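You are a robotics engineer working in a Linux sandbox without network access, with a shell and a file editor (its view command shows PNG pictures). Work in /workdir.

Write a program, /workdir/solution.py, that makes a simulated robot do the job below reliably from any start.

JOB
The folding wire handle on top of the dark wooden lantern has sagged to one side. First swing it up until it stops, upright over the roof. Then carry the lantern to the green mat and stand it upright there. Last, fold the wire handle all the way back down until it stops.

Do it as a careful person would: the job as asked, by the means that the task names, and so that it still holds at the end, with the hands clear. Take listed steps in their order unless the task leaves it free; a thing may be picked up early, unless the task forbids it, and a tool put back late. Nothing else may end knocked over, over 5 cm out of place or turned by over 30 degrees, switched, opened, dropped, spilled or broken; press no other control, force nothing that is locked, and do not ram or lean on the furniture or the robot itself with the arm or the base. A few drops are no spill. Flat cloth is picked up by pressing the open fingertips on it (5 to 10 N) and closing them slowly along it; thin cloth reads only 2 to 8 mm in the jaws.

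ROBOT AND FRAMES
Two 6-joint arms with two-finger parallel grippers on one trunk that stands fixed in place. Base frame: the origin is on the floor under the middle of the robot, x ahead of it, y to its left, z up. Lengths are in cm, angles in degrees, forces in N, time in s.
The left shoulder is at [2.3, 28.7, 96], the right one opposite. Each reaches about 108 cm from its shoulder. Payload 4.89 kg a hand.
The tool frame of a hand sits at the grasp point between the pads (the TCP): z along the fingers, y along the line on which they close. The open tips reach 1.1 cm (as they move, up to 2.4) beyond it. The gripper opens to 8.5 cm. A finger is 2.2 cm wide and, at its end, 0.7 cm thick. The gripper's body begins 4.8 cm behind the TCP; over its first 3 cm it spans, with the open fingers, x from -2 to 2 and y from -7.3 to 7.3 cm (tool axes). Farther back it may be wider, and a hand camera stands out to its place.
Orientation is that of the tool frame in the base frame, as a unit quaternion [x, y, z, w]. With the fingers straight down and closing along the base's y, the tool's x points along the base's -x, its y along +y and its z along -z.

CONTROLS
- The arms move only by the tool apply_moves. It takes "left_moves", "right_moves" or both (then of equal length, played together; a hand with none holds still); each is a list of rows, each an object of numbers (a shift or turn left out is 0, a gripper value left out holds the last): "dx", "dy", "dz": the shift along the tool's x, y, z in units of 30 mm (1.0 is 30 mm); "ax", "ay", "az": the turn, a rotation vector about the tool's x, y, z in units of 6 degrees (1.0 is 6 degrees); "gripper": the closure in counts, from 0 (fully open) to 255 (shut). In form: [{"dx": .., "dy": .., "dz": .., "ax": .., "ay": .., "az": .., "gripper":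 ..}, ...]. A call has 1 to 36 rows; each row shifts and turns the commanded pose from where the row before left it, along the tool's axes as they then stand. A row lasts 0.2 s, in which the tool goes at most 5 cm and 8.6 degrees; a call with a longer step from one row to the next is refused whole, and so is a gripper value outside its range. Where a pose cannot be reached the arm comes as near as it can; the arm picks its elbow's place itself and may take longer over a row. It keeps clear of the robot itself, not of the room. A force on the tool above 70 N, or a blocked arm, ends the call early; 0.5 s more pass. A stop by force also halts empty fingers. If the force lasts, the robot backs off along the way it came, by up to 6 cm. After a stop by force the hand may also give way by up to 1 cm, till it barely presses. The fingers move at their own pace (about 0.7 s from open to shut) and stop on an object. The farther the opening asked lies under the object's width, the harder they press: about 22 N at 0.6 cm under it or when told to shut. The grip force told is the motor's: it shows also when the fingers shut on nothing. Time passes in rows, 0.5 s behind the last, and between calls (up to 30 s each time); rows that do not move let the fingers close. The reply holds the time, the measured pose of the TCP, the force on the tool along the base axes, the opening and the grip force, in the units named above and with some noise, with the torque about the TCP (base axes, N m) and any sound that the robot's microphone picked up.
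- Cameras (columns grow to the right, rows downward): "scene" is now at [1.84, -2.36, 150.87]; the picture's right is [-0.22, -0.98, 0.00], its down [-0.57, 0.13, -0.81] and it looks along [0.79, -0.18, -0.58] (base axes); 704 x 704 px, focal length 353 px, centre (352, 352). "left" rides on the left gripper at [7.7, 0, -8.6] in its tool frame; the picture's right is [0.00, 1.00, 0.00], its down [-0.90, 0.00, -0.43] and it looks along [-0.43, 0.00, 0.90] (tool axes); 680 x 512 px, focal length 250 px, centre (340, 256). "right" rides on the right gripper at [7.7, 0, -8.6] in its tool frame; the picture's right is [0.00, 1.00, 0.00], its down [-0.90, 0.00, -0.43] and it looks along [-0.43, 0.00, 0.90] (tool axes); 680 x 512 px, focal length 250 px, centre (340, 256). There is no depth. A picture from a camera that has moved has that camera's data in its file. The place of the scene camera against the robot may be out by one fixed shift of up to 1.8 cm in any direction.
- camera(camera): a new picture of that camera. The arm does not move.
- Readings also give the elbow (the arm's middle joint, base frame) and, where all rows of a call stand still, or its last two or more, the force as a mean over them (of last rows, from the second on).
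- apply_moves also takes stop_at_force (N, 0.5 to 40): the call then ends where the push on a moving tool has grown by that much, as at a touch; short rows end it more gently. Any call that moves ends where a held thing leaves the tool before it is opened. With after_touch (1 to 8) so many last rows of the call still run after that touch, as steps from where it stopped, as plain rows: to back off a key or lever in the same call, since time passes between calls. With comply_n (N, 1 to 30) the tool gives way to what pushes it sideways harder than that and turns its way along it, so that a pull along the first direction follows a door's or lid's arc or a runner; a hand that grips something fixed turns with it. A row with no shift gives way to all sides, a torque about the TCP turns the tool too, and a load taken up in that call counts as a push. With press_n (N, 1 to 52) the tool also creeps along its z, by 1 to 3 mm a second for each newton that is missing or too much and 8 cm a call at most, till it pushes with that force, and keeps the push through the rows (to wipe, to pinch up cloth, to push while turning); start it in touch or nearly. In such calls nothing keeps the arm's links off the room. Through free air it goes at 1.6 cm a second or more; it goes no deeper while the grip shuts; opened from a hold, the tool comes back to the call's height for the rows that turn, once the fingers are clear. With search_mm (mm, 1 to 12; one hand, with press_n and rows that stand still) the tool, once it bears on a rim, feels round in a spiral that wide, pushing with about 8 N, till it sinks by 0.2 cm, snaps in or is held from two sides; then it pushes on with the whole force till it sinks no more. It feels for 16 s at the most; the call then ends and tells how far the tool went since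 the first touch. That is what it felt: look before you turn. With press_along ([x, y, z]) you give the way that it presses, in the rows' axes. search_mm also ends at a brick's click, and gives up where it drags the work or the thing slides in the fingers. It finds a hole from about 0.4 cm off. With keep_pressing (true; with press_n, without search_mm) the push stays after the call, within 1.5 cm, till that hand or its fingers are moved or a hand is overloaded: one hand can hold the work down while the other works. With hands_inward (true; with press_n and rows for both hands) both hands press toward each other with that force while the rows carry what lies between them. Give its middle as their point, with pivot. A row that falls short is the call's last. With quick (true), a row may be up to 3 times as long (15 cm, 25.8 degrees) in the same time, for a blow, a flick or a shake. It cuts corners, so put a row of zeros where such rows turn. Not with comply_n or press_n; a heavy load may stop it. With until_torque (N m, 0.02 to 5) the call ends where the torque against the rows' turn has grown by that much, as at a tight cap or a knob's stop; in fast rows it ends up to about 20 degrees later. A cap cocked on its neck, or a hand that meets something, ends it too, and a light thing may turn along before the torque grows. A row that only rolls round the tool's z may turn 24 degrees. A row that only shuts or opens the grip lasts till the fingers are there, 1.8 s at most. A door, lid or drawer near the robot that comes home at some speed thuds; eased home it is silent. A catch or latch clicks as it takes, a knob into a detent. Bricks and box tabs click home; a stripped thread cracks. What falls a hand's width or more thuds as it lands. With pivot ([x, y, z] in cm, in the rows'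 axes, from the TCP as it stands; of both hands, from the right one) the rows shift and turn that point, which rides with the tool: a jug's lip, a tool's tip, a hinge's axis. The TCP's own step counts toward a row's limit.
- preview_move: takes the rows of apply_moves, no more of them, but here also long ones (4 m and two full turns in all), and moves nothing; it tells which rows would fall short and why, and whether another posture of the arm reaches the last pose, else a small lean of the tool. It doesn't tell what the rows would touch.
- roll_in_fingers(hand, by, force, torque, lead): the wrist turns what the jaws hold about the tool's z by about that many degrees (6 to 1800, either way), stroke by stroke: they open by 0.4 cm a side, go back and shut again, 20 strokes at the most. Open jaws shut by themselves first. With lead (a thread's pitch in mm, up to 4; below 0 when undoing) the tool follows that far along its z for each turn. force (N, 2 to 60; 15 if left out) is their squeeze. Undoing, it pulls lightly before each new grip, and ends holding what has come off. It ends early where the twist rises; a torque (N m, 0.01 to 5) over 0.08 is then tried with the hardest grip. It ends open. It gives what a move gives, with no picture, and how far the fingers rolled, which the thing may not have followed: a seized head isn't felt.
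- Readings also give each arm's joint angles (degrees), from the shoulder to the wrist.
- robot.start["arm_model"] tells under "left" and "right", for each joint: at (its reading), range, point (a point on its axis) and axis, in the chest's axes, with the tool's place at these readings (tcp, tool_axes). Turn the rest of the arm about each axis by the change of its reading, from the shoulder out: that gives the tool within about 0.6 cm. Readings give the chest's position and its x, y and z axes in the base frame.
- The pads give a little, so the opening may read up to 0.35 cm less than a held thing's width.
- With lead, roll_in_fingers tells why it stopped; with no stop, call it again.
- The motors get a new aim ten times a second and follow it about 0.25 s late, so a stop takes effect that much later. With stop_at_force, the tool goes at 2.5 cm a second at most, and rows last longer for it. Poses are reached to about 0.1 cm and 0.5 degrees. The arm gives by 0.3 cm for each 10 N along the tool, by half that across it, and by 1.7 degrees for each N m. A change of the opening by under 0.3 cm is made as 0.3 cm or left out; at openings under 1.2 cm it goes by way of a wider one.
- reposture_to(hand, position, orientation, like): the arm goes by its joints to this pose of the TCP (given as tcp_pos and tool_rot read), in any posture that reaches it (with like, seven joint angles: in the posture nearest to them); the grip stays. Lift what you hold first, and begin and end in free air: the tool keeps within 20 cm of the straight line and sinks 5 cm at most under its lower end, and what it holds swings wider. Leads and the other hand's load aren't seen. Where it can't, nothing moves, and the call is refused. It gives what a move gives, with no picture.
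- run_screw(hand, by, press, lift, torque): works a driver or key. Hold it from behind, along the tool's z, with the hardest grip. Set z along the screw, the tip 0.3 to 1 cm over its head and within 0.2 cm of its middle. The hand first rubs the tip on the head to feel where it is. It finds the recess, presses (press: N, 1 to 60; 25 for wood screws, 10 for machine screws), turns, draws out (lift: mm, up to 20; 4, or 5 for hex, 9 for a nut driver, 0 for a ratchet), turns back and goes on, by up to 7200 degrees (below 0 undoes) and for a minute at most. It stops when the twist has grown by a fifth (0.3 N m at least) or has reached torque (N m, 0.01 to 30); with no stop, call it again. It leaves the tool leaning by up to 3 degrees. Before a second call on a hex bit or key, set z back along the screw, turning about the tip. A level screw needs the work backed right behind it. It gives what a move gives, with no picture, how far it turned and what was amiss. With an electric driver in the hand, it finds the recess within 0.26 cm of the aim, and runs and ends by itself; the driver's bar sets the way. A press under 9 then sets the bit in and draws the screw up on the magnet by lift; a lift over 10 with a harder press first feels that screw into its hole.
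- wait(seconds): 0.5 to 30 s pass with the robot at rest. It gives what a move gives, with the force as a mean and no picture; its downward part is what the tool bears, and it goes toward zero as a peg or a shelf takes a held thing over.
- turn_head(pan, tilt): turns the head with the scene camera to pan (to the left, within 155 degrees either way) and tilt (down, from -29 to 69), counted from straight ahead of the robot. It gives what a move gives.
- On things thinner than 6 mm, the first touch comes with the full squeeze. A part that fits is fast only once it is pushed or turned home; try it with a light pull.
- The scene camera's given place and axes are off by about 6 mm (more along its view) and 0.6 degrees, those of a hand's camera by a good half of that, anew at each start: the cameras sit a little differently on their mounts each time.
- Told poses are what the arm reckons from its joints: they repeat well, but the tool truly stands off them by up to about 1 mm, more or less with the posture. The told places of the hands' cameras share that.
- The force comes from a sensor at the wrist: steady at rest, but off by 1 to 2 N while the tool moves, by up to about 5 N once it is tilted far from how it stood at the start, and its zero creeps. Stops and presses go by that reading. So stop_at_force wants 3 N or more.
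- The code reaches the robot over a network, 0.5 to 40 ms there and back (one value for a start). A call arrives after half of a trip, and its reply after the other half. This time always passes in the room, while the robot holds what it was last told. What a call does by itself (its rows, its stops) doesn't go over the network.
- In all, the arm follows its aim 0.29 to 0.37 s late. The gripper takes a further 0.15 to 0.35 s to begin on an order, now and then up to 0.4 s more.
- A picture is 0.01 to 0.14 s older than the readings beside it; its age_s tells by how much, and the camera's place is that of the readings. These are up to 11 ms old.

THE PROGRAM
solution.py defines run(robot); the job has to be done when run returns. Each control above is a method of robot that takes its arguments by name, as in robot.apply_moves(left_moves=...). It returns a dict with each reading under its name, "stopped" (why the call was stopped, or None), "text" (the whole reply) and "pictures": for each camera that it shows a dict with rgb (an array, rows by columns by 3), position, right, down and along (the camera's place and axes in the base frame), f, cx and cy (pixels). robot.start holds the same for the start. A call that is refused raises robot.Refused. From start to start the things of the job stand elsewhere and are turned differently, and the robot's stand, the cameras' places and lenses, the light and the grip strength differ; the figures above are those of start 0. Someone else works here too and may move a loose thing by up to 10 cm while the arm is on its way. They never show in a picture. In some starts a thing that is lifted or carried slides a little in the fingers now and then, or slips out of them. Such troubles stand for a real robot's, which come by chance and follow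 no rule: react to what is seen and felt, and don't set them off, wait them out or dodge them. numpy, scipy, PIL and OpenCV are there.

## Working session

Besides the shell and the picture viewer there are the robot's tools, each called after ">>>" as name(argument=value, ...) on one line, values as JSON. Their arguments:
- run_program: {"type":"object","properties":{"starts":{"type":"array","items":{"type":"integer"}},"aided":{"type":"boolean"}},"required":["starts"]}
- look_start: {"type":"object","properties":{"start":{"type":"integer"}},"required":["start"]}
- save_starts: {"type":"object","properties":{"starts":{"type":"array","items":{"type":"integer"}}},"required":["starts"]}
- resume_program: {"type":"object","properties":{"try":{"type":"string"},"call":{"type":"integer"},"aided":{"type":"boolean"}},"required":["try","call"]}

Start 0 reads:
time: 0.0
left_tcp_pos: [44.14, 17.39, 124.59]
left_tool_rot: [0.0, 1.0, 0.0, 0.0]
left_contact_force: [0.0, 0.0, 0.0]
left_torque: [0.0, 0.0, 0.0]
left_grip_width: 8.52
left_finger_force: 0.1
left_joint angles: [15.6, -6.0, 0.0, 80.4, 74.4, 90.0, 15.6]
left_elbow: [1.59, 42.5, 138.33]
right_tcp_pos: [51.3, -22.51, 118.51]
right_tool_rot: [0.0, 1.0, 0.0, -0.001]
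right_contact_force: [0.0, 0.0, 0.0]
right_torque: [0.0, 0.0, 0.0]
right_grip_width: 8.52
right_finger_force: 0.0
right_joint angles: [7.5, -2.0, 0.0, 85.7, 83.7, 90.0, 7.5]
right_elbow: [4.49, -41.53, 138.52]
chest position: [-0.0, -0.01, 95.99]
chest axes: [[1.0, -0.0002, 0.0], [0.0002, 1.0, 0.0], [0.0, 0.0, 1.0]]
head pan, tilt: [-12.7, 35.7]
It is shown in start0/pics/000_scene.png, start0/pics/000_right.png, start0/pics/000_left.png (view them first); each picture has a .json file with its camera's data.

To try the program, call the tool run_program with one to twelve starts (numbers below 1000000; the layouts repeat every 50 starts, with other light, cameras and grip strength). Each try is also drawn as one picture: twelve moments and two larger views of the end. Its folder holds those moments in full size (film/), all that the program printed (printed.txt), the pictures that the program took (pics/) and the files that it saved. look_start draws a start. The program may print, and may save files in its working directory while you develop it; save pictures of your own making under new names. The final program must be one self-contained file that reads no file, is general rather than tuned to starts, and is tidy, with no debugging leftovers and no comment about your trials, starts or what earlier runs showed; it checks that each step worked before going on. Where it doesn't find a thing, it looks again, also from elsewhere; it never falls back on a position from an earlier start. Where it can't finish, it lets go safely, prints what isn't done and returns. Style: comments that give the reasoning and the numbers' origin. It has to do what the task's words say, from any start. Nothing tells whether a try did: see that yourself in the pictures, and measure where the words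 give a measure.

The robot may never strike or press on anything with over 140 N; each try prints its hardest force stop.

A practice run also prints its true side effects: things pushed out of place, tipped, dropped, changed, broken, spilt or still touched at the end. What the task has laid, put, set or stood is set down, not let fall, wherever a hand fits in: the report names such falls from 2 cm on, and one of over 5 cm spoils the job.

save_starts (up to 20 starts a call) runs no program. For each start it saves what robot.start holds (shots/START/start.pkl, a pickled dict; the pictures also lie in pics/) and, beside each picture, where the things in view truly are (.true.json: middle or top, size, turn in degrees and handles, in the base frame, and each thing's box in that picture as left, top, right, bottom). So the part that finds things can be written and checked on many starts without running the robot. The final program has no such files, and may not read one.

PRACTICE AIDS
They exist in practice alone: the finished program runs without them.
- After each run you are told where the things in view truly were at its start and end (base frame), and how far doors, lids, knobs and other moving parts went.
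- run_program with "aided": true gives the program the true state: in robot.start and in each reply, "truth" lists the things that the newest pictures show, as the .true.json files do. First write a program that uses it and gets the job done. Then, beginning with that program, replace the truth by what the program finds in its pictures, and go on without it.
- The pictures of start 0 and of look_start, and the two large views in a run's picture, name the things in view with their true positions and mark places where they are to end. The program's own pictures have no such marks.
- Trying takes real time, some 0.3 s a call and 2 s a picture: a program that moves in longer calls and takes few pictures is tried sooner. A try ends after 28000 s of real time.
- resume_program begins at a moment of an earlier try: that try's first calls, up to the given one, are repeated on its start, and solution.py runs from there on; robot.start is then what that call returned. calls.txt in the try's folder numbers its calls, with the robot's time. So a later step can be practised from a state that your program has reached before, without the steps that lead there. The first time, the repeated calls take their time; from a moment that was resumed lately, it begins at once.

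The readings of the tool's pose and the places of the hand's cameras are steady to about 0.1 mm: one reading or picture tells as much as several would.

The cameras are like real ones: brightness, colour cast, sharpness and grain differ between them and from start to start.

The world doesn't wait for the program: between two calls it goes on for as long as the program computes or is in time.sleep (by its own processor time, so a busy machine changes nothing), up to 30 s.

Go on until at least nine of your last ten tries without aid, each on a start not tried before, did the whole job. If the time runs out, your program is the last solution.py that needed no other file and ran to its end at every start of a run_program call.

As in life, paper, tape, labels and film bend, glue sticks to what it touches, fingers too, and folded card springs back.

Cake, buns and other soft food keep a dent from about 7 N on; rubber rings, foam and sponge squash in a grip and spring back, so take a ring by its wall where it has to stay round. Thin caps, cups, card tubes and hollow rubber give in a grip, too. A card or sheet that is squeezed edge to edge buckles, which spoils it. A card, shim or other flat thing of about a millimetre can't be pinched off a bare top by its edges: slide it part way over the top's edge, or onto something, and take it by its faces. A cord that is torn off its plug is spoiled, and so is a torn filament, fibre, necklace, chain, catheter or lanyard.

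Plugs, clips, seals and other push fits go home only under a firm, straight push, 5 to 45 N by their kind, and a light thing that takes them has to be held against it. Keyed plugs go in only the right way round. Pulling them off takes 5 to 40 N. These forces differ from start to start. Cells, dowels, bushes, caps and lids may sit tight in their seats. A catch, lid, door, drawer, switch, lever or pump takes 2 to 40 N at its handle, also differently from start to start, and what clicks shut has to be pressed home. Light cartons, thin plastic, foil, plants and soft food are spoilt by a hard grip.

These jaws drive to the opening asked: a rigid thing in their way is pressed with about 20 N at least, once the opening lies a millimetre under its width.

```bash
cd /workdir; ls -laR . | head -50; cat start0/pics/*.json; nproc; free -g
```

```text
.:
total 16
drwxr-xr-x  4 agent agent 4096 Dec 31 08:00 .
drwxr-xr-x 22 root  root  4096 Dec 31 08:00 ..
drwxr-xr-x  2 agent agent 4096 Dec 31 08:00 pics
drwxr-xr-x  3 agent agent 4096 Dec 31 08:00 start0

./pics:
total 8
drwxr-xr-x 2 agent agent 4096 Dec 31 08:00 .
drwxr-xr-x 4 agent agent 4096 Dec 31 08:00 ..

./start0:
total 12
drwxr-xr-x 3 agent agent 4096 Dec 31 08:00 .
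drwxr-xr-x 4 agent agent 4096 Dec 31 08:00 ..
drwxr-xr-x 2 agent agent 4096 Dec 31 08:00 pics

./start0/pics:
total 1568
drwxr-xr-x 2 agent agent   4096 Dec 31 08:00 .
drwxr-xr-x 3 agent agent   4096 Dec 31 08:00 ..
-rw-r--r-- 1 agent agent    191 Jan  1  1970 000_left.json
-rw-r--r-- 1 agent agent 491498 Jan  1  1970 000_left.png
-rw-r--r-- 1 agent agent    193 Jan  1  1970 000_right.json
-rw-r--r-- 1 agent agent 473599 Jan  1  1970 000_right.png
-rw-r--r-- 1 agent agent    194 Jan  1  1970 000_scene.json
-rw-r--r-- 1 agent agent 615916 Jan  1  1970 000_scene.png
{"position": [36.5, 17.45, 133.22], "right": [0.0007, 1.0, 0.0025], "down": [0.9031, -0.0018, 0.4294], "along": [0.4294, 0.002, -0.9031], "f": 249.7, "cx": 340.0, "cy": 256.0, "age_s": 0.053}{"position": [43.58, -22.55, 127.16], "right": [0.0001, 1.0, 0.0021], "down": [0.9035, -0.001, 0.4285], "along": [0.4285, 0.0019, -0.9035], "f": 249.7, "cx": 340.0, "cy": 256.0, "age_s": 0.026}{"position": [1.84, -2.36, 150.87], "right": [-0.22, -0.9755, 0.0], "down": [-0.5699, 0.1285, -0.8116], "along": [0.7917, -0.1786, -0.5842], "f": 352.8, "cx": 352.0, "cy": 352.0, "age_s": 0.032}2
               total        used        free      shared  buff/cache   available
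Mem:               3           0           3           0           0           3
Swap:              0           0           0
```

View /workdir/start0/pics/000_scene.png

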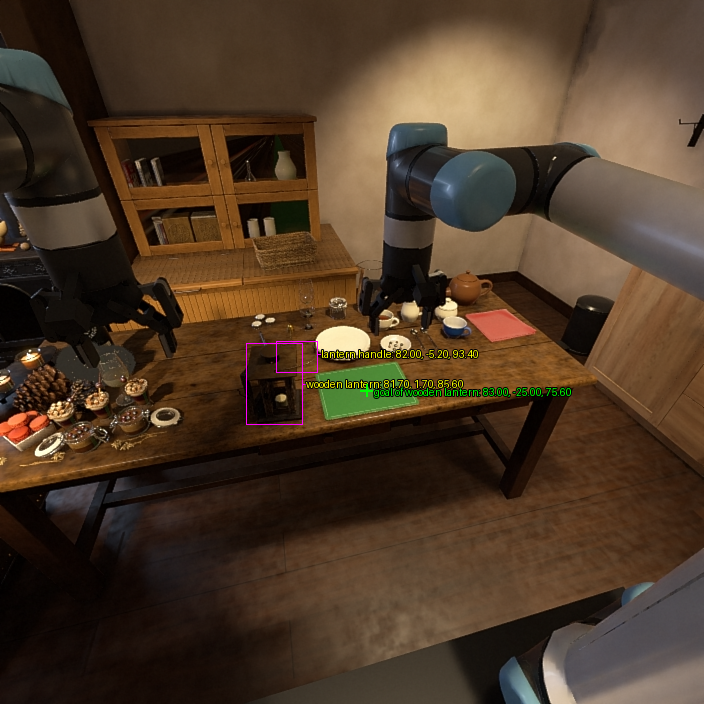

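View /workdir/start0/pics/000_right.png

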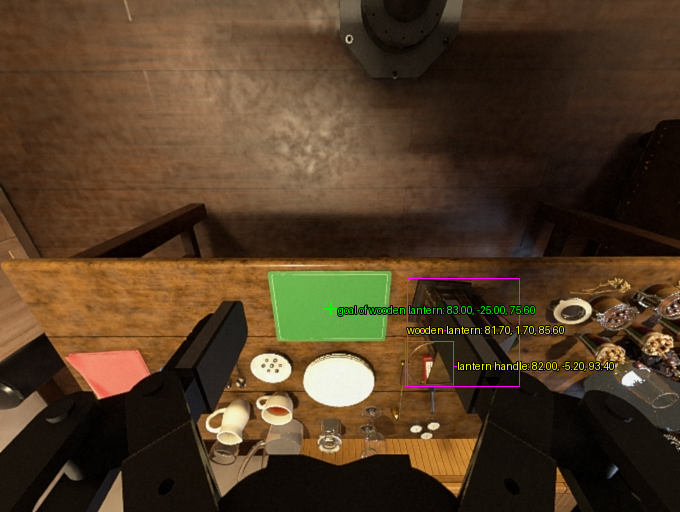

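View /workdir/start0/pics/000_left.png

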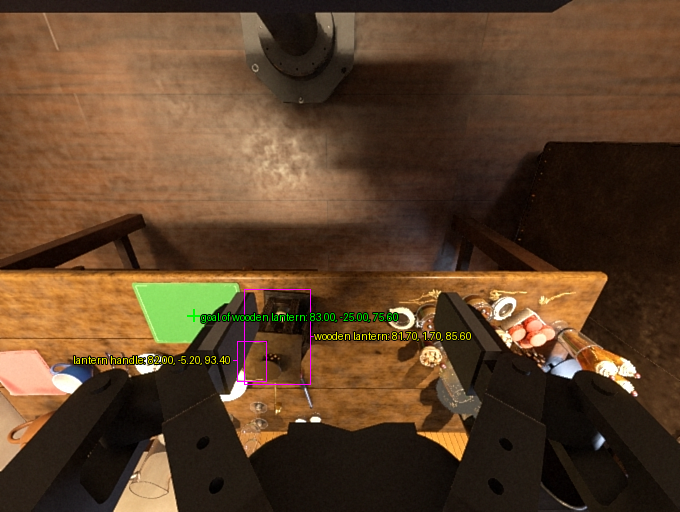

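>>> save_starts(starts=[0,1,2,3,4,5,6,7,8,9,10,11,12,13,14,15,16,17,18,19])

```text
shots/0: start.pkl, pics/000_scene.true.json, pics/000_right.true.json, pics/000_left.true.json
shots/1: start.pkl, pics/000_scene.true.json, pics/000_right.true.json, pics/000_left.true.json
shots/2: start.pkl, pics/000_scene.true.json, pics/000_right.true.json, pics/000_left.true.json
shots/3: start.pkl, pics/000_scene.true.json, pics/000_right.true.json, pics/000_left.true.json
shots/4: start.pkl, pics/000_scene.true.json, pics/000_right.true.json, pics/000_left.true.json
shots/5: start.pkl, pics/000_scene.true.json, pics/000_right.true.json, pics/000_left.true.json
shots/6: start.pkl, pics/000_scene.true.json, pics/000_right.true.json, pics/000_left.true.json
shots/7: start.pkl, pics/000_scene.true.json, pics/000_right.true.json, pics/000_left.true.json
shots/8: start.pkl, pics/000_scene.true.json, pics/000_right.true.json, pics/000_left.true.json
shots/9: start.pkl, pics/000_scene.true.json, pics/000_right.true.json, pics/000_left.true.json
shots/10: start.pkl, pics/000_scene.true.json, pics/000_right.true.json, pics/000_left.true.json
shots/11: start.pkl, pics/000_scene.true.json, pics/000_right.true.json, pics/000_left.true.json
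shots/12: start.pkl, pics/000_scene.true.json, pics/000_right.true.json, pics/000_left.true.json
shots/13: start.pkl, pics/000_scene.true.json, pics/000_right.true.json, pics/000_left.true.json
shots/14: start.pkl, pics/000_scene.true.json, pics/000_right.true.json, pics/000_left.true.json
shots/15: start.pkl, pics/000_scene.true.json, pics/000_right.true.json, pics/000_left.true.json
shots/16: start.pkl, pics/000_scene.true.json, pics/000_right.true.json, pics/000_left.true.json
shots/17: start.pkl, pics/000_scene.true.json, pics/000_right.true.json, pics/000_left.true.json
shots/18: start.pkl, pics/000_scene.true.json, pics/000_right.true.json, pics/000_left.true.json
shots/19: start.pkl, pics/000_scene.true.json, pics/000_right.true.json, pics/000_left.true.json
```

```bash
cd /workdir; ls shots/0/pics; cat shots/0/pics/*.true.json; python3 -c "
import pickle
d=pickle.load(open('shots/0/start.pkl','rb'))
for k,v in d.items():
    if k=='pictures':
        for c,p in v.items(): print(c,{a:(b.shape if hasattr(b,'shape') and a=='rgb' else b) for a,b in p.items()})
    else: print(repr(k),repr(v))
"; python3 --version; pip list 2>/dev/null
```

```text
000_left.json
000_left.png
000_left.true.json
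000_right.json
000_right.png
000_right.true.json
000_scene.json
000_scene.png
000_scene.true.json
{"time_s": 0.0, "things": [{"name": "lantern handle", "centre": [82.0, -5.2, 93.4], "handles": [[82.5, -10.4, 93.6]], "moves": "turns", "axis": [0.99, 0.1, 0.0], "pivot": [81.3, 1.8, 93.1], "now": 88.0, "shut_open": [0.0, 88.0], "box": [237, 341, 266, 381]}, {"name": "wooden lantern", "centre": [81.7, 1.7, 85.6], "size": [12.9, 15.2, 21.2], "yaw": -96.0, "tilt": 0, "foot_top_z": [75.0, 96.2], "box": [244, 289, 310, 384]}, {"name": "table mat", "top": [83.0, -25.0, 75.6], "size": [23.2, 17.2], "yaw": -90.0}]}{"time_s": 0.0, "things": [{"name": "lantern handle", "centre": [82.0, -5.2, 93.4], "handles": [[82.5, -10.4, 93.6]], "moves": "turns", "axis": [0.99, 0.1, 0.0], "pivot": [81.3, 1.8, 93.1], "now": 88.0, "shut_open": [0.0, 88.0], "box": [405, 341, 453, 386]}, {"name": "wooden lantern", "centre": [81.7, 1.7, 85.6], "size": [12.9, 15.2, 21.2], "yaw": -96.0, "tilt": 0, "foot_top_z": [75.0, 96.2], "box": [407, 278, 519, 386]}, {"name": "table mat", "top": [83.0, -25.0, 75.6], "size": [23.2, 17.2], "yaw": -90.0}]}{"time_s": 0.0, "things": [{"name": "lantern handle", "centre": [82.0, -5.2, 93.4], "handles": [[82.5, -10.4, 93.6]], "moves": "turns", "axis": [0.99, 0.1, 0.0], "pivot": [81.3, 1.8, 93.1], "now": 88.0, "shut_open": [0.0, 88.0], "box": [276, 341, 317, 372]}, {"name": "wooden lantern", "centre": [81.7, 1.7, 85.6], "size": [12.9, 15.2, 21.2], "yaw": -96.0, "tilt": 0, "foot_top_z": [75.0, 96.2], "box": [246, 343, 302, 424]}, {"name": "table mat", "top": [83.0, -25.0, 75.6], "size": [23.2, 17.2], "yaw": -90.0}]}'stopped' None
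'text' 'time: 0.0\nleft_tcp_pos: [44.14, 17.39, 124.59]\nleft_tool_rot: [0.0, 1.0, 0.0, 0.0]\nleft_contact_force: [0.0, 0.0, 0.0]\nleft_torque: [0.0, 0.0, 0.0]\nleft_grip_width: 8.52\nleft_finger_force: 0.1\nleft_joint angles: [15.6, -6.0, 0.0, 80.4, 74.4, 90.0, 15.6]\nleft_elbow: [1.59, 42.5, 138.33]\nright_tcp_pos: [51.3, -22.51, 118.51]\nright_tool_rot: [0.0, 1.0, 0.0, -0.001]\nright_contact_force: [0.0, 0.0, 0.0]\nright_torque: [0.0, 0.0, 0.0]\nright_grip_width: 8.52\nright_finger_force: 0.0\nright_joint angles: [7.5, -2.0, 0.0, 85.7, 83.7, 90.0, 7.5]\nright_elbow: [4.49, -41.53, 138.52]\nchest position: [-0.0, -0.01, 95.99]\nchest axes: [[1.0, -0.0002, 0.0], [0.0002, 1.0, 0.0], [0.0, 0.0, 1.0]]\nhead pan, tilt: [-12.7, 35.7]'
'time' 0.0
'left_tcp_pos' [44.14, 17.39, 124.59]
'left_tool_rot' [0.0, 1.0, 0.0, 0.0]
'left_contact_force' [0.0, 0.0, 0.0]
'left_torque' [0.0, 0.0, 0.0]
'left_grip_width' 8.52
'left_finger_force' 0.1
'left_joint angles' [15.6, -6.0, 0.0, 80.4, 74.4, 90.0, 15.6]
'left_elbow' [1.59, 42.5, 138.33]
'right_tcp_pos' [51.3, -22.51, 118.51]
'right_tool_rot' [0.0, 1.0, 0.0, -0.001]
'right_contact_force' [0.0, 0.0, 0.0]
'right_torque' [0.0, 0.0, 0.0]
'right_grip_width' 8.52
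'right_finger_force' 0.0
'right_joint angles' [7.5, -2.0, 0.0, 85.7, 83.7, 90.0, 7.5]
'right_elbow' [4.49, -41.53, 138.52]
'chest position' [-0.0, -0.01, 95.99]
'chest axes' [[1.0, -0.0002, 0.0], [0.0002, 1.0, 0.0], [0.0, 0.0, 1.0]]
'head pan, tilt' [-12.7, 35.7]
scene {'position': array([  1.84,  -2.36, 150.87]), 'right': array([-0.22  , -0.9755,  0.    ]), 'down': array([-0.5699,  0.1285, -0.8116]), 'along': array([ 0.7917, -0.1786, -0.5842]), 'f': 352.8, 'cx': 352.0, 'cy': 352.0, 'age_s': 0.032, 'rgb': (704, 704, 3)}
right {'position': array([ 43.58, -22.55, 127.16]), 'right': array([1.0e-04, 1.0e+00, 2.1e-03]), 'down': array([ 0.9035, -0.001 ,  0.4285]), 'along': array([ 0.4285,  0.0019, -0.9035]), 'f': 249.7, 'cx': 340.0, 'cy': 256.0, 'age_s': 0.026, 'rgb': (512, 680, 3)}
left {'position': array([ 36.5 ,  17.45, 133.22]), 'right': array([7.0e-04, 1.0e+00, 2.5e-03]), 'down': array([ 0.9031, -0.0018,  0.4294]), 'along': array([ 0.4294,  0.002 , -0.9031]), 'f': 249.7, 'cx': 340.0, 'cy': 256.0, 'age_s': 0.053, 'rgb': (512, 680, 3)}
'arm_model' {'left': {'at': [15.64, -5.97, 0.0, 80.38, 74.41, 89.99, 15.63], 'range': [[-170.0, 170.0], [-95.0, 112.0], [0.0, 0.0], [2.0, 164.0], [-66.0, 273.0], [-170.0, 170.0], [-175.0, 175.0]], 'point': [[6.0, 42.0, 0.0], [2.28, 28.71, 0.0], [2.28, 28.71, 0.0], [1.56, 42.52, 42.27], [37.92, 32.34, 52.8], [34.5, 20.11, 52.8], [44.13, 17.41, 42.8]], 'axis': [[0.0, 0.0, -1.0], [0.2695, 0.963, 0.0], [0.0, 0.0, 0.0], [0.2695, 0.963, 0.0], [-0.2695, -0.963, 0.0], [0.963, -0.2695, 0.0], [0.0, 0.0002, 1.0]], 'slides': [False, False, False, False, False, False, False], 'tcp': [44.13, 17.41, 28.6], 'tool_axes': [[-1.0, 0.0001, 0.0], [0.0001, 1.0, -0.0002], [0.0, -0.0002, -1.0]]}, 'right': {'at': [7.52, -1.97, 0.0, 85.73, 83.7, 90.02, 7.5], 'range':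 [[-170.0, 170.0], [-95.0, 112.0], [0.0, 0.0], [2.0, 164.0], [-66.0, 273.0], [-170.0, 170.0], [-175.0, 175.0]], 'point': [[6.0, -42.0, 0.0], [4.19, -28.32, 0.0], [4.19, -28.32, 0.0], [4.46, -41.5, 42.47], [43.09, -36.4, 46.74], [41.43, -23.81, 46.74], [51.34, -22.5, 36.73]], 'axis': [[0.0, 0.0, 1.0], [-0.1309, 0.9914, 0.0], [0.0, 0.0, 0.0], [-0.1309, 0.9914, 0.0], [0.1309, -0.9914, 0.0], [-0.9914, -0.1309, 0.0011], [-0.001, -0.0005, -1.0]], 'slides': [False, False, False, False, False, False, False], 'tcp': [51.32, -22.51, 22.52], 'tool_axes': [[-1.0, -0.0003, 0.001], [-0.0003, 1.0, -0.0005], [-0.001, -0.0005, -1.0]]}}
Python 3.13.15
```

```bash
cd /workdir; cat > summ.py <<'E'
import json,pickle,sys,glob,os
for s in sorted(int(x) for x in os.listdir('shots')):
    d=pickle.load(open(f'shots/{s}/start.pkl','rb'))
    th={}
    for c in ['scene','left','right']:
        for t in json.load(open(f'shots/{s}/pics/000_{c}.true.json'))['things']: th.setdefault(t['name'],t)
    print(s, d['head pan, tilt'], d['left_tcp_pos'], d['right_tcp_pos'], d['chest position'], d['pictures']['scene']['position'],d['pictures']['scene']['f'],d['pictures']['left']['f'])
    for n,t in th.items(): print('    ',{k:v for k,v in t.items() if k not in('moves',)})
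E
python3 summ.py; python3 -c "
import numpy,scipy,cv2,PIL;print(numpy.__version__,scipy.__version__,cv2.__version__,PIL.__version__)
import matplotlib"
python3 -c "
import cv2,numpy as np
for k in range(0,20,4):
    ims=[cv2.imread(f'shots/{s}/pics/000_scene.png') for s in range(k,k+4)]
    cv2.imwrite(f'pics/m{k}.png',np.vstack([np.hstack(ims[:2]),np.hstack(ims[2:])]))
"
```

```text
0 [-12.7, 35.7] [44.14, 17.39, 124.59] [51.3, -22.51, 118.51] [-0.0, -0.01, 95.99] [  1.84  -2.36 150.87] 352.8 249.7
     {'name': 'lantern handle', 'centre': [82.0, -5.2, 93.4], 'handles': [[82.5, -10.4, 93.6]], 'axis': [0.99, 0.1, 0.0], 'pivot': [81.3, 1.8, 93.1], 'now': 88.0, 'shut_open': [0.0, 88.0], 'box': [276, 341, 317, 372]}
     {'name': 'wooden lantern', 'centre': [81.7, 1.7, 85.6], 'size': [12.9, 15.2, 21.2], 'yaw': -96.0, 'tilt': 0, 'foot_top_z': [75.0, 96.2], 'box': [246, 343, 302, 424]}
     {'name': 'table mat', 'top': [83.0, -25.0, 75.6], 'size': [23.2, 17.2], 'yaw': -90.0}
1 [1.2, 41.3] [51.73, 48.18, 123.78] [38.48, -5.62, 127.33] [-0.01, -0.0, 96.01] [  1.6    0.22 149.86] 267.5 249.7
     {'name': 'lantern handle', 'centre': [79.8, 34.5, 93.4], 'handles': [[78.5, 39.6, 93.6]], 'axis': [-0.97, -0.25, 0.0], 'pivot': [81.5, 27.7, 93.1], 'now': 88.0, 'shut_open': [0.0, 88.0], 'box': [245, 317, 281, 337]}
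     {'name': 'wooden lantern', 'centre': [81.1, 27.7, 85.6], 'size': [12.9, 15.2, 21.2], 'yaw': 93.0, 'tilt': 0, 'foot_top_z': [75.0, 96.2], 'box': [258, 314, 304, 373]}
     {'name': 'table mat', 'top': [80.6, -17.4, 75.6], 'size': [23.2, 17.2], 'yaw': 92.0}
2 [-4.7, 40.4] [43.32, 19.34, 123.6] [44.18, -17.29, 123.47] [-0.0, -0.02, 95.99] [  1.66  -0.85 150.03] 324.0 249.7
     {'name': 'lantern handle', 'centre': [79.5, 8.2, 93.4], 'handles': [[77.7, 13.1, 93.6]], 'axis': [-0.94, -0.35, 0.0], 'pivot': [82.0, 1.6, 93.1], 'now': 88.0, 'shut_open': [0.0, 88.0], 'box': [284, 321, 331, 347]}
     {'name': 'wooden lantern', 'centre': [81.6, 1.5, 85.6], 'size': [12.9, 15.2, 21.2], 'yaw': 99.0, 'tilt': 0, 'foot_top_z': [75.0, 96.2], 'box': [301, 316, 353, 390]}
     {'name': 'table mat', 'top': [79.8, -25.3, 75.6], 'size': [23.2, 17.2], 'yaw': 84.0}
3 [1.5, 35.1] [40.35, 24.9, 127.5] [38.64, -3.76, 125.54] [0.0, -0.0, 96.0] [  2.15   0.28 151.  ] 326.0 249.7
     {'name': 'lantern handle', 'centre': [83.0, 26.6, 93.4], 'handles': [[88.2, 26.0, 93.6]], 'axis': [0.13, 0.99, 0.0], 'pivot': [76.0, 27.6, 93.1], 'now': 88.0, 'shut_open': [0.0, 88.0], 'box': [249, 343, 294, 370]}
     {'name': 'wooden lantern', 'centre': [76.1, 28.0, 85.6], 'size': [12.9, 15.2, 21.2], 'yaw': -19.0, 'tilt': 0, 'foot_top_z': [75.0, 96.2], 'box': [230, 352, 301, 431]}
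     {'name': 'table mat', 'top': [74.2, -34.8, 75.6], 'size': [23.2, 17.2], 'yaw': 93.0}
4 [0.9, 39.3] [47.77, 29.29, 125.02] [46.65, -8.7, 120.6] [0.01, -0.0, 96.0] [  1.79   0.16 150.22] 283.6 249.7
     {'name': 'lantern handle', 'centre': [93.9, 21.5, 93.4], 'handles': [[95.8, 16.6, 93.6]], 'axis': [0.93, 0.36, 0.0], 'pivot': [91.4, 28.1, 93.1], 'now': 88.0, 'shut_open': [0.0, 88.0], 'box': [282, 312, 311, 332]}
     {'name': 'wooden lantern', 'centre': [91.8, 28.1, 85.6], 'size': [12.9, 15.2, 21.2], 'yaw': -80.0, 'tilt': 0, 'foot_top_z': [75.0, 96.2], 'box': [259, 314, 301, 373]}
     {'name': 'table mat', 'top': [83.0, -20.0, 75.6], 'size': [23.2, 17.2], 'yaw': -90.0}
5 [8.2, 39.4] [52.7, 42.26, 122.98] [38.61, -4.07, 119.33] [-0.0, -0.02, 96.0] [  1.68   1.48 150.21] 336.7 249.7
     {'name': 'lantern handle', 'centre': [74.5, 24.5, 93.4], 'handles': [[72.8, 29.4, 93.6]], 'axis': [-0.95, -0.32, 0.0], 'pivot': [76.7, 17.8, 93.1], 'now': 88.0, 'shut_open': [0.0, 88.0], 'box': [288, 329, 335, 356]}
     {'name': 'wooden lantern', 'centre': [76.3, 17.7, 85.6], 'size': [12.9, 15.2, 21.2], 'yaw': 97.0, 'tilt': 0, 'foot_top_z': [75.0, 96.2], 'box': [306, 326, 356, 401]}
     {'name': 'table mat', 'top': [74.9, -14.7, 75.6], 'size': [23.2, 17.2], 'yaw': 83.0}
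6 [-2.2, 30.9] [47.9, 29.11, 125.67] [44.31, -16.89, 124.81] [0.0, 0.01, 96.0] [  2.45  -0.42 151.8 ] 279.1 249.7
     {'name': 'lantern handle', 'centre': [83.2, 11.3, 93.4], 'handles': [[80.7, 6.7, 93.6]], 'axis': [0.88, -0.48, 0.0], 'pivot': [86.6, 17.5, 93.1], 'now': 88.0, 'shut_open': [0.0, 88.0], 'box': [287, 368, 327, 391]}
     {'name': 'wooden lantern', 'centre': [86.9, 17.2, 85.6], 'size': [12.9, 15.2, 21.2], 'yaw': -130.0, 'tilt': 0, 'foot_top_z': [75.0, 96.2], 'box': [268, 362, 323, 429]}
     {'name': 'table mat', 'top': [83.0, -25.0, 75.6], 'size': [23.2, 17.2], 'yaw': -90.0}
7 [6.1, 46.3] [47.93, 29.09, 124.83] [38.15, -7.29, 125.3] [-0.0, -0.01, 96.01] [  1.02   1.03 149.01] 348.9 249.7
     {'name': 'lantern handle', 'centre': [68.2, 18.6, 93.4], 'handles': [[64.8, 14.7, 93.6]], 'axis': [0.75, -0.66, 0.0], 'pivot': [72.9, 23.9, 93.1], 'now': 88.0, 'shut_open': [0.0, 88.0], 'box': [274, 290, 331, 326]}
     {'name': 'wooden lantern', 'centre': [73.1, 23.6, 85.6], 'size': [12.9, 15.2, 21.2], 'yaw': -143.0, 'tilt': 0, 'foot_top_z': [75.0, 96.2], 'box': [257, 279, 331, 370]}
     {'name': 'table mat', 'top': [78.0, -15.0, 75.6], 'size': [23.2, 17.2], 'yaw': -90.0}
8 [13.2, 44.1] [44.57, 40.44, 120.7] [38.52, -4.74, 119.04] [0.0, -0.0, 96.0] [  1.06   2.27 149.38] 291.7 249.7
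     {'name': 'lantern handle', 'centre': [85.5, 33.9, 93.4], 'handles': [[88.7, 38.0, 93.6]], 'axis': [-0.79, 0.61, 0.0], 'pivot': [81.2, 28.3, 93.1], 'now': 88.0, 'shut_open': [0.0, 88.0], 'box': [302, 282, 342, 306]}
     {'name': 'wooden lantern', 'centre': [80.9, 28.6, 85.6], 'size': [12.9, 15.2, 21.2], 'yaw': 41.0, 'tilt': 0, 'foot_top_z': [75.0, 96.2], 'box': [301, 288, 357, 355]}
     {'name': 'table mat', 'top': [83.0, -15.0, 75.6], 'size': [23.2, 17.2], 'yaw': -90.0}
9 [0.5, 36.3] [49.31, 26.62, 119.42] [44.75, -15.75, 124.3] [0.0, -0.0, 96.01] [2.0600e+00 1.0000e-01 1.5078e+02] 300.1 249.7
     {'name': 'lantern handle', 'centre': [83.2, 7.2, 93.4], 'handles': [[87.4, 4.0, 93.6]], 'axis': [0.61, 0.79, 0.0], 'pivot': [77.6, 11.5, 93.1], 'now': 88.0, 'shut_open': [0.0, 88.0], 'box': [306, 339, 350, 366]}
     {'name': 'wooden lantern', 'centre': [77.9, 11.7, 85.6], 'size': [12.9, 15.2, 21.2], 'yaw': -49.0, 'tilt': 0, 'foot_top_z': [75.0, 96.2], 'box': [288, 343, 349, 419]}
     {'name': 'table mat', 'top': [78.0, -20.0, 75.6], 'size': [23.2, 17.2], 'yaw': -90.0}
     {'name': 'lantern hook', 'centre': [68.4, 15.8, 85.4], 'handles': [[68.1, 16.4, 86.6]], 'axis': [-0.93, -0.38, 0.0], 'pivot': [69.0, 14.3, 84.6], 'now': 160.0, 'shut_open': [0.0, 175.0]}
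     {'name': 'lantern door', 'centre': [73.9, 16.5, 84.2], 'handles': [[69.8, 15.1, 88.5]], 'axis': [0.0, 0.0, -1.0], 'pivot': [78.9, 17.7, 84.0], 'now': 19.0, 'shut_open': [0.0, 120.0], 'box': [296, 366, 312, 415]}
10 [-3.1, 32.0] [39.21, 26.7, 127.78] [38.55, -3.46, 127.23] [-0.0, 0.0, 96.02] [  2.37  -0.59 151.59] 291.9 249.7
     {'name': 'lantern handle', 'centre': [78.9, 21.9, 93.4], 'handles': [[84.1, 21.2, 93.6]], 'axis': [0.13, 0.99, 0.0], 'pivot': [71.9, 22.8, 93.1], 'now': 88.0, 'shut_open': [0.0, 88.0], 'box': [248, 367, 289, 393]}
     {'name': 'wooden lantern', 'centre': [72.0, 23.2, 85.6], 'size': [12.9, 15.2, 21.2], 'yaw': -19.0, 'tilt': 0, 'foot_top_z': [75.0, 96.2], 'box': [230, 377, 298, 451]}
     {'name': 'table mat', 'top': [75.9, -10.0, 75.6], 'size': [23.2, 17.2], 'yaw': -87.0}
11 [2.2, 44.1] [49.69, 41.39, 123.29] [46.77, -7.99, 119.97] [-0.01, -0.01, 96.0] [  1.3    0.37 149.36] 286.4 249.7
     {'name': 'lantern handle', 'centre': [74.9, 29.4, 93.4], 'handles': [[73.6, 34.5, 93.6]], 'axis': [-0.97, -0.25, 0.0], 'pivot': [76.7, 22.6, 93.1], 'now': 88.0, 'shut_open': [0.0, 88.0], 'box': [254, 302, 295, 325]}
     {'name': 'wooden lantern', 'centre': [76.3, 22.6, 85.6], 'size': [12.9, 15.2, 21.2], 'yaw': 93.0, 'tilt': 0, 'foot_top_z': [75.0, 96.2], 'box': [269, 299, 318, 363]}
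     {'name': 'table mat', 'top': [74.1, -24.1, 75.6], 'size': [23.2, 17.2], 'yaw': -94.0}
12 [-6.5, 31.4] [42.8, 20.27, 124.71] [38.09, -7.32, 127.48] [-0.0, -0.0, 95.99] [  2.35  -1.25 151.7 ] 303.8 249.7
     {'name': 'lantern handle', 'centre': [91.9, 17.7, 93.4], 'handles': [[87.8, 14.3, 93.6]], 'axis': [0.64, -0.77, 0.0], 'pivot': [97.3, 22.2, 93.1], 'now': 88.0, 'shut_open': [0.0, 88.0], 'box': [244, 356, 285, 378]}
     {'name': 'wooden lantern', 'centre': [97.5, 21.8, 85.6], 'size': [12.9, 15.2, 21.2], 'yaw': -152.0, 'tilt': 0, 'foot_top_z': [75.0, 96.2], 'box': [232, 350, 287, 416]}
     {'name': 'table mat', 'top': [84.3, -36.1, 75.6], 'size': [23.2, 17.2], 'yaw': -81.0}
13 [9.0, 36.4] [50.31, 24.71, 121.16] [43.77, -18.22, 125.78] [-0.01, -0.0, 96.0] [  1.92   1.66 150.75] 264.6 249.7
     {'name': 'lantern handle', 'centre': [72.9, 7.1, 93.4], 'handles': [[71.4, 2.1, 93.6]], 'axis': [0.96, -0.28, 0.0], 'pivot': [74.9, 13.9, 93.1], 'now': 88.0, 'shut_open': [0.0, 88.0], 'box': [339, 350, 380, 374]}
     {'name': 'wooden lantern', 'centre': [75.3, 13.7, 85.6], 'size': [12.9, 15.2, 21.2], 'yaw': -118.0, 'tilt': 0, 'foot_top_z': [75.0, 96.2], 'box': [319, 343, 373, 411]}
     {'name': 'table mat', 'top': [78.0, -20.0, 75.6], 'size': [23.2, 17.2], 'yaw': -90.0}
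     {'name': 'lantern hook', 'centre': [75.6, 24.0, 85.4], 'handles': [[76.1, 24.5, 86.6]], 'axis': [-0.69, 0.73, 0.0], 'pivot': [74.4, 22.9, 84.6], 'now': 160.0, 'shut_open': [0.0, 175.0]}
14 [0.2, 39.7] [43.12, 35.82, 122.21] [37.58, -9.71, 127.07] [-0.01, -0.01, 96.0] [1.7600e+00 4.0000e-02 1.5016e+02] 327.6 249.7
     {'name': 'lantern handle', 'centre': [88.3, 24.3, 93.4], 'handles': [[93.5, 24.2, 93.6]], 'axis': [0.02, 1.0, 0.0], 'pivot': [81.2, 24.5, 93.1], 'now': 88.0, 'shut_open': [0.0, 88.0], 'box': [255, 307, 296, 332]}
     {'name': 'wooden lantern', 'centre': [81.3, 24.9, 85.6], 'size': [12.9, 15.2, 21.2], 'yaw': -13.0, 'tilt': 0, 'foot_top_z': [75.0, 96.2], 'box': [239, 318, 305, 391]}
     {'name': 'table mat', 'top': [81.1, -10.7, 75.6], 'size': [23.2, 17.2], 'yaw': -87.0}
15 [2.1, 37.7] [39.34, 26.37, 128.88] [37.15, -11.25, 124.39] [-0.0, -0.0, 95.99] [  1.93   0.39 150.52] 267.1 249.7
     {'name': 'lantern handle', 'centre': [70.7, 19.3, 93.4], 'handles': [[65.8, 17.5, 93.6]], 'axis': [0.35, -0.94, 0.0], 'pivot': [77.3, 21.8, 93.1], 'now': 88.0, 'shut_open': [0.0, 88.0], 'box': [290, 344, 326, 369]}
     {'name': 'wooden lantern', 'centre': [77.4, 21.4, 85.6], 'size': [12.9, 15.2, 21.2], 'yaw': -171.0, 'tilt': 0, 'foot_top_z': [75.0, 96.2], 'box': [284, 337, 329, 396]}
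     {'name': 'table mat', 'top': [78.0, -25.0, 75.6], 'size': [23.2, 17.2], 'yaw': -90.0}
16 [1.5, 38.9] [43.4, 19.16, 126.91] [51.05, -23.23, 122.87] [-0.01, -0.01, 95.98] [  1.82   0.27 150.29] 313.0 249.7
     {'name': 'lantern handle', 'centre': [71.5, 4.8, 93.4], 'handles': [[66.3, 4.8, 93.6]], 'axis': [0.01, -1.0, 0.0], 'pivot': [78.6, 4.9, 93.1], 'now': 88.0, 'shut_open': [0.0, 88.0], 'box': [324, 341, 365, 369]}
     {'name': 'wooden lantern', 'centre': [78.5, 4.5, 85.6], 'size': [12.9, 15.2, 21.2], 'yaw': 169.0, 'tilt': 0, 'foot_top_z': [75.0, 96.2], 'box': [316, 329, 375, 401]}
     {'name': 'table mat', 'top': [81.4, -24.5, 75.6], 'size': [23.2, 17.2], 'yaw': -90.0}
17 [2.7, 33.6] [53.73, 36.38, 121.34] [38.55, -3.78, 123.96] [0.01, 0.0, 95.99] [  2.25   0.52 151.28] 317.1 249.7
     {'name': 'lantern handle', 'centre': [90.3, 30.5, 93.4], 'handles': [[94.0, 34.1, 93.6]], 'axis': [-0.7, 0.72, 0.0], 'pivot': [85.2, 25.6, 93.1], 'now': 88.0, 'shut_open': [0.0, 88.0], 'box': [257, 339, 300, 363]}
     {'name': 'wooden lantern', 'centre': [85.0, 25.9, 85.6], 'size': [12.9, 15.2, 21.2], 'yaw': 33.0, 'tilt': 0, 'foot_top_z': [75.0, 96.2], 'box': [256, 344, 316, 416]}
     {'name': 'table mat', 'top': [80.2, -11.6, 75.6], 'size': [23.2, 17.2], 'yaw': 87.0}
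18 [7.1, 37.4] [41.67, 22.72, 125.86] [36.91, -12.01, 127.18] [0.01, 0.01, 96.0] [  1.89   1.31 150.58] 350.5 249.7
     {'name': 'lantern handle', 'centre': [88.8, 5.3, 93.4], 'handles': [[92.0, 1.2, 93.6]], 'axis': [0.79, 0.62, 0.0], 'pivot': [84.4, 10.9, 93.1], 'now': 88.0, 'shut_open': [0.0, 88.0], 'box': [352, 321, 388, 349]}
     {'name': 'wooden lantern', 'centre': [84.8, 11.1, 85.6], 'size': [12.9, 15.2, 21.2], 'yaw': -63.0, 'tilt': 0, 'foot_top_z': [75.0, 96.2], 'box': [321, 323, 380, 402]}
     {'name': 'table mat', 'top': [83.0, -15.0, 75.6], 'size': [23.2, 17.2], 'yaw': -90.0}
19 [-5.0, 45.2] [49.81, 25.74, 123.83] [46.01, -11.53, 119.88] [-0.01, 0.02, 96.01] [  1.16  -0.86 149.18] 339.6 249.7
     {'name': 'lantern handle', 'centre': [77.5, 8.9, 93.4], 'handles': [[77.6, 3.7, 93.6]], 'axis': [1.0, 0.03, 0.0], 'pivot': [77.3, 16.0, 93.1], 'now': 88.0, 'shut_open': [0.0, 88.0], 'box': [268, 291, 315, 319]}
     {'name': 'wooden lantern', 'centre': [77.7, 15.9, 85.6], 'size': [12.9, 15.2, 21.2], 'yaw': -100.0, 'tilt': 0, 'foot_top_z': [75.0, 96.2], 'box': [238, 290, 303, 369]}
     {'name': 'table mat', 'top': [83.0, -20.0, 75.6], 'size': [23.2, 17.2], 'yaw': -90.0}
2.3.5 1.16.1 4.12.0 12.3.0Traceback (most recent call last):
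  File "<string>", line 3, in <module>
    import matplotlib
ModuleNotFoundError: No module named 'matplotlib'
```

View /workdir/pics/m0.png

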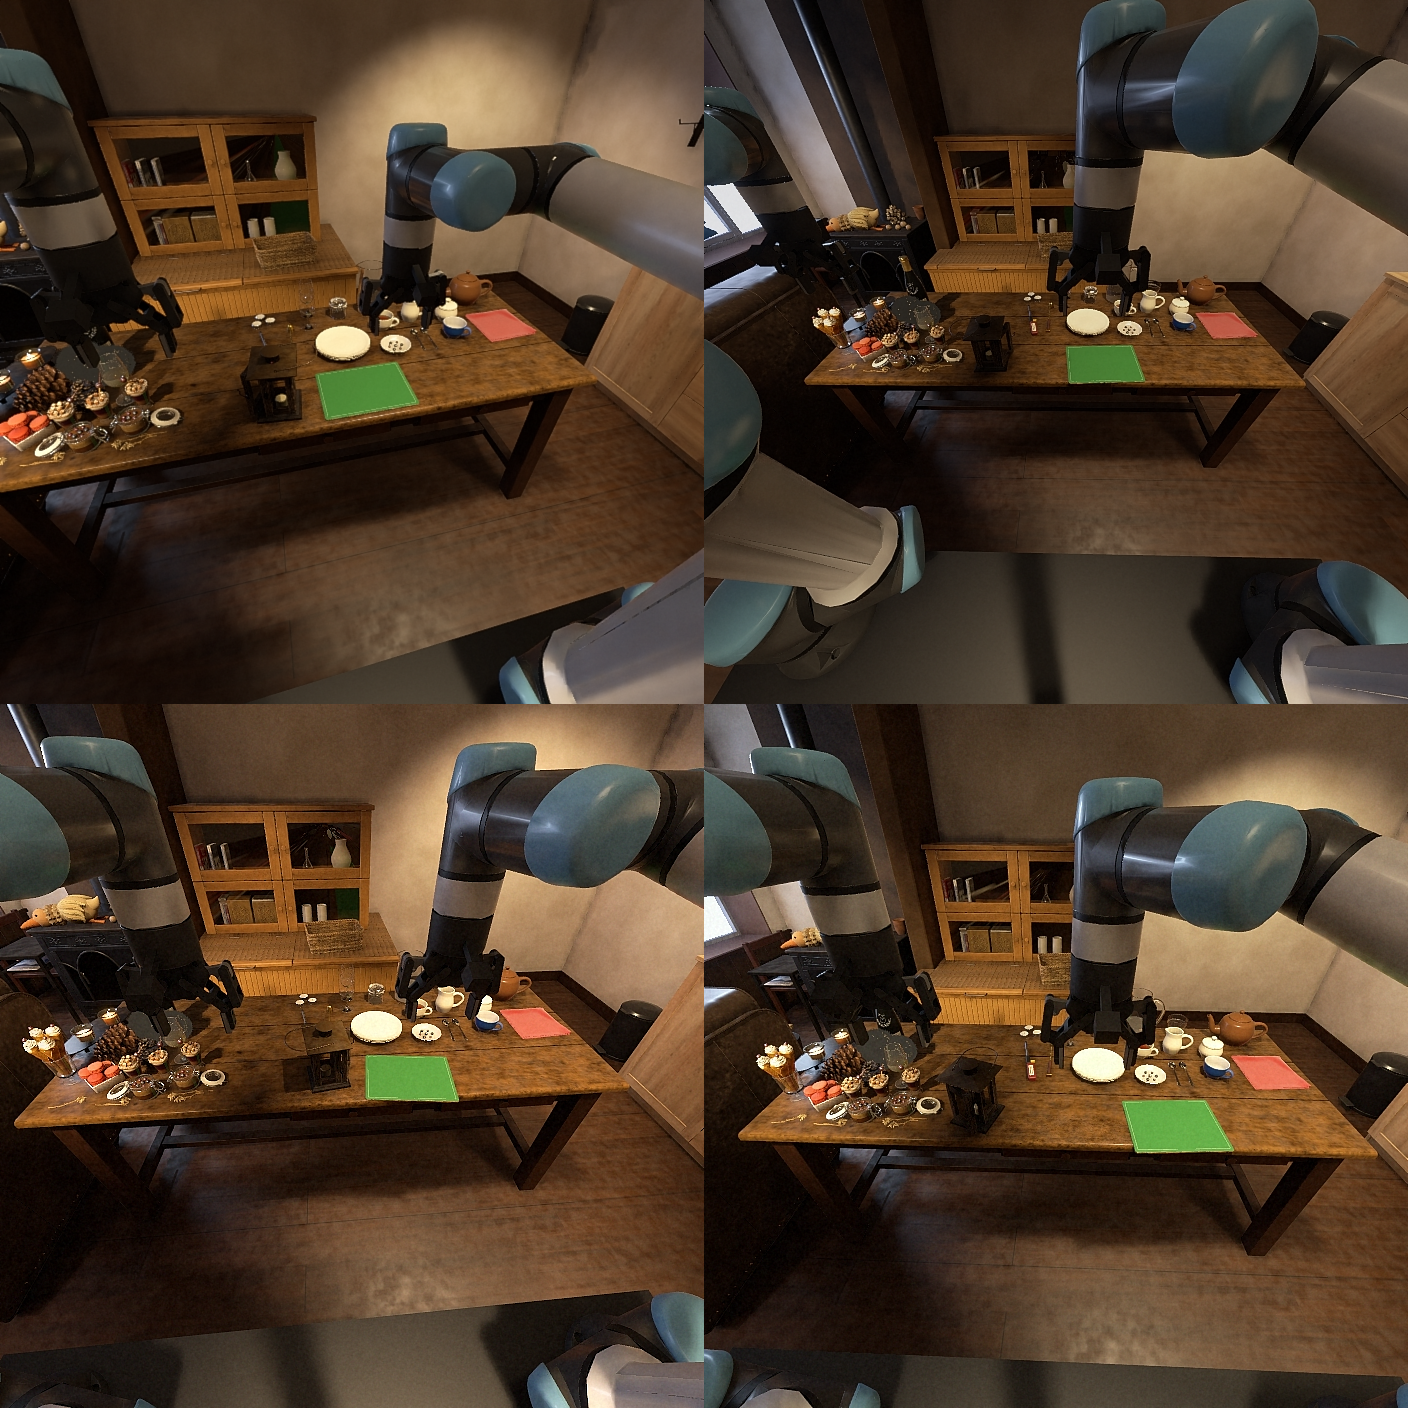

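```bash
cd /workdir; cat > solution.py <<'E'
import numpy as np, pickle
from scipy.spatial.transform import Rotation as Rot

class Arm:
    def __init__(s, robot, side):
        s.r=robot; s.side=side; s.last=robot.start
        s.p=np.array(robot.start[side+'_tcp_pos'],float); s.R=Rot.from_quat(robot.start[side+'_tool_rot']).as_matrix()
    def rows(s, poses, grip=None):
        out=[]; p,R=s.p,s.R
        for q,Q in poses:
            d=R.T@(q-p)/3; a=np.degrees(Rot.from_matrix(R.T@Q).as_rotvec())/6
            row=dict(dx=d[0],dy=d[1],dz=d[2],ax=a[0],ay=a[1],az=a[2])
            row={k:float(v) for k,v in row.items()}
            if grip is not None: row['gripper']=grip
            out.append(row); p,R=q,Q
        return out
    def line(s,q,Q,step=3.5,ang=7):
        rv=Rot.from_matrix(s.R.T@Q).as_rotvec()
        n=int(max(1,np.ceil(np.linalg.norm(q-s.p)/step),np.ceil(np.degrees(np.linalg.norm(rv))/ang)))
        return [(s.p+(q-s.p)*k/n, s.R@Rot.from_rotvec(rv*k/n).as_matrix()) for k in range(1,n+1)]
    def play(s,poses,grip=None,**kw):
        for i in range(0,len(poses),36):
            rep=s.r.apply_moves(**{s.side+'_moves':s.rows(poses[i:i+36],grip)},**kw)
            s.last=rep
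            s.p,s.R=poses[i:i+36][-1]
            print('->',s.p.round(2),rep[s.side+'_tcp_pos'],rep['stopped'],list(rep['pictures']),rep[s.side+'_joint angles'])
        return rep
    def go(s,q,Q,**kw): return s.play(s.line(np.array(q,float),Q),**kw)

def down(yaw): return Rot.from_euler('z',yaw,degrees=True).as_matrix()@np.diag([-1.,1,-1])
def run(robot):
    T={t['name']:t for t in robot.start['truth']} if isinstance(robot.start['truth'],list) else None
    print(robot.start['truth'])
    pv=np.array(T['lantern handle']['pivot'])
    a=Arm(robot,'left')
    shots=[]
    first=True
    for yaw,tilt,dist in [(0,0,35),(0,25,30),(0,25,22),(0,-30,28),(0,-50,28),(-50,-40,28),(50,-30,28),(-90,-20,28)]:
        Q=down(yaw)@Rot.from_euler('y',tilt,degrees=True).as_matrix()
        along=Q@np.array([-.43,0,.9]); cam=pv-along*dist
        rep=a.go(cam-Q@np.array([7.7,0,-8.6]),Q)
        if first: print(rep['text']); print(rep.keys()); first=False
        rep=robot.camera(camera='left'); print(rep['text'],rep.keys())
E
```

```text
(no output)
```

>>> run_program(starts=[0], aided=true)

```text
start 0: the program ran to its end; ended at 20 s after 16 calls; force stops 0; side effects: none; picture: runs/002_start0/film.png
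truly, at the start (base frame, cm): lantern handle middle [82.0, -5.2, 93.4], turned to 88.0 degrees (shut 0.0, open 88.0); wooden lantern middle [81.7, 1.7, 85.6], turned -96.0 degrees; table mat top [83.0, -25.0, 75.6], turned -90.0 degrees
truly, at the end (base frame, cm): lantern handle middle [82.0, -5.2, 93.4], turned to 88.0 degrees (shut 0.0, open 88.0); wooden lantern middle [81.7, 1.7, 85.6], turned -96.0 degrees; table mat top [83.0, -25.0, 75.6], turned -90.0 degrees; lantern hook middle [78.1, 11.4, 85.4], turned to 160.0 degrees (shut 0.0, open 175.0); lantern door middle [82.4, 7.9, 84.2], turned to 19.0 degrees (shut 0.0, open 120.0); candle stub middle [80.6, 1.2, 77.9], turned -142.0 degrees; mousse jar lid middle [82.7, 34.4, 76.7], turned to 196.1 degrees (shut 0.0, open 215.0); cherry pick middle [90.6, 42.5, 85.6], turned -90.0 degrees; crumble piece middle [90.2, 40.6, 83.3], turned -129.0 degrees; crumble piece middle [89.6, 41.9, 83.3], turned -174.0 degrees; crumble piece middle [92.7, 40.6, 83.3], turned -46.0 degrees; crumble piece middle [92.6, 42.0, 84.3], turned -4.0 degrees; crumble piece middle [91.5, 41.9, 83.3], turned -90.0 degrees; blueberry middle [81.7, 42.5, 79.8], turned -10.0 degrees
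truly, parts that move: lantern handle turns from 0 (shut) to 88 (open) degrees: 88 at the start, 88 to 88 on the way, 88 at the end; lantern hook turns from 0 (shut) to 175 (open) degrees: 160 at the start, 160 to 160 on the way, 160 at the end; lantern door turns from 0 (shut) to 120 (open) degrees: 19 at the start, 19 to 19 on the way, 19 at the end; mousse jar lid turns from 0 (shut) to 215 (open) degrees: 196.1 at the start, 196.1 to 196.1 on the way, 196.1 at the end
, 65.1, 90.0, 20.8]
time: 2.7
left_tcp_pos: [73.88, 1.78, 116.02]
left_tool_rot: [0.0, 1.0, 0.0, 0.0]
left_contact_force: [-0.4, 0.0, 0.3]
left_torque: [0.01, -0.05, 0.0]
left_grip_width: 8.52
left_finger_force: 0.1
left_joint angles: [20.9, 49.3, 0.0, 15.9, 65.1, 90.0, 20.8]
left_elbow: [35.8, 29.9, 123.7]
right_tcp_pos: [51.29, -22.52, 118.52]
right_tool_rot: [0.0, 1.0, 0.0, 0.0]
right_contact_force: [-0.1, 0.1, -0.1]
right_torque: [-0.01, 0.02, 0.01]
right_grip_width: 8.52
right_finger_force: 0.0
right_joint angles: [7.5, -2.0, 0.0, 85.7, 83.7, 90.0, 7.5]
right_elbow: [4.38, -41.5, 138.5]
left joints allow a turn about the tool's z of: [190.0, -150.0]
chest position: [-0.0, -0.02, 95.99]
chest axes: [[1.0, -0.0001, 0.0], [0.0001, 1.0, 0.0001], [0.0, -0.0001, 1.0]]
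head pan, tilt: [-12.7, 35.7]
dict_keys(['stopped', 'text', 'time', 'left_tcp_pos', 'left_tool_rot', 'left_contact_force', 'left_torque', 'left_grip_width', 'left_finger_force', 'left_joint angles', 'left_elbow', 'right_tcp_pos', 'right_tool_rot', 'right_contact_force', 'right_torque', 'right_grip_width', 'right_finger_force', 'right_joint angles', 'right_elbow', "left joints allow a turn about the tool's z of", 'chest position', 'chest axes', 'head pan, tilt', 'truth', 'pictures'])
taken dict_keys(['stopped', 'text', 'taken', 'truth', 'pictures'])
-> [ 84.36   1.8  111.97] [74.49, 1.87, 115.69] None [] [20.4, 55.9, 0.0, 3.1, 57.7, 89.4, 20.4]
taken dict_keys(['stopped', 'text', 'taken', 'truth', 'pictures'])
-> [ 84.44   1.8  103.99] [77.75, 1.87, 108.42] None [] [19.6, 53.6, 0.0, 19.1, 71.4, 89.4, 19.7]
taken dict_keys(['stopped', 'text', 'taken', 'truth', 'pictures'])
-> [ 69.24   1.8  105.31] [63.25, 1.86, 103.53] None [] [32.6, 22.8, 0.0, 106.5, 178.2, 115.5, 20.8]
taken dict_keys(['stopped', 'text', 'taken', 'truth', 'pictures'])
-> [ 65.79   1.8  100.45] [62.07, 1.83, 97.74] None [] [35.7, 39.0, 0.0, 110.4, 219.4, 124.0, 11.8]
taken dict_keys(['stopped', 'text', 'taken', 'truth', 'pictures'])
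-> [ 72.3   12.52 103.03] [66.96, 12.58, 102.62] None [] [5.2, 18.2, 0.0, 119.1, 190.9, 64.5, -38.6]
taken dict_keys(['stopped', 'text', 'taken', 'truth', 'pictures'])
-> [ 73.55  -7.44 105.31] [67.16, -4.48, 104.87] None [] [39.7, 33.8, 0.0, 81.7, 147.4, 133.7, 66.5]
taken dict_keys(['stopped', 'text', 'taken', 'truth', 'pictures'])
-> [ 81.3   11.56 107.21] [77.45, 12.04, 111.81] None [] [7.5, 24.8, 0.0, 72.7, 119.9, 73.2, -98.2]
taken dict_keys(['stopped', 'text', 'taken', 'truth', 'pictures'])
```

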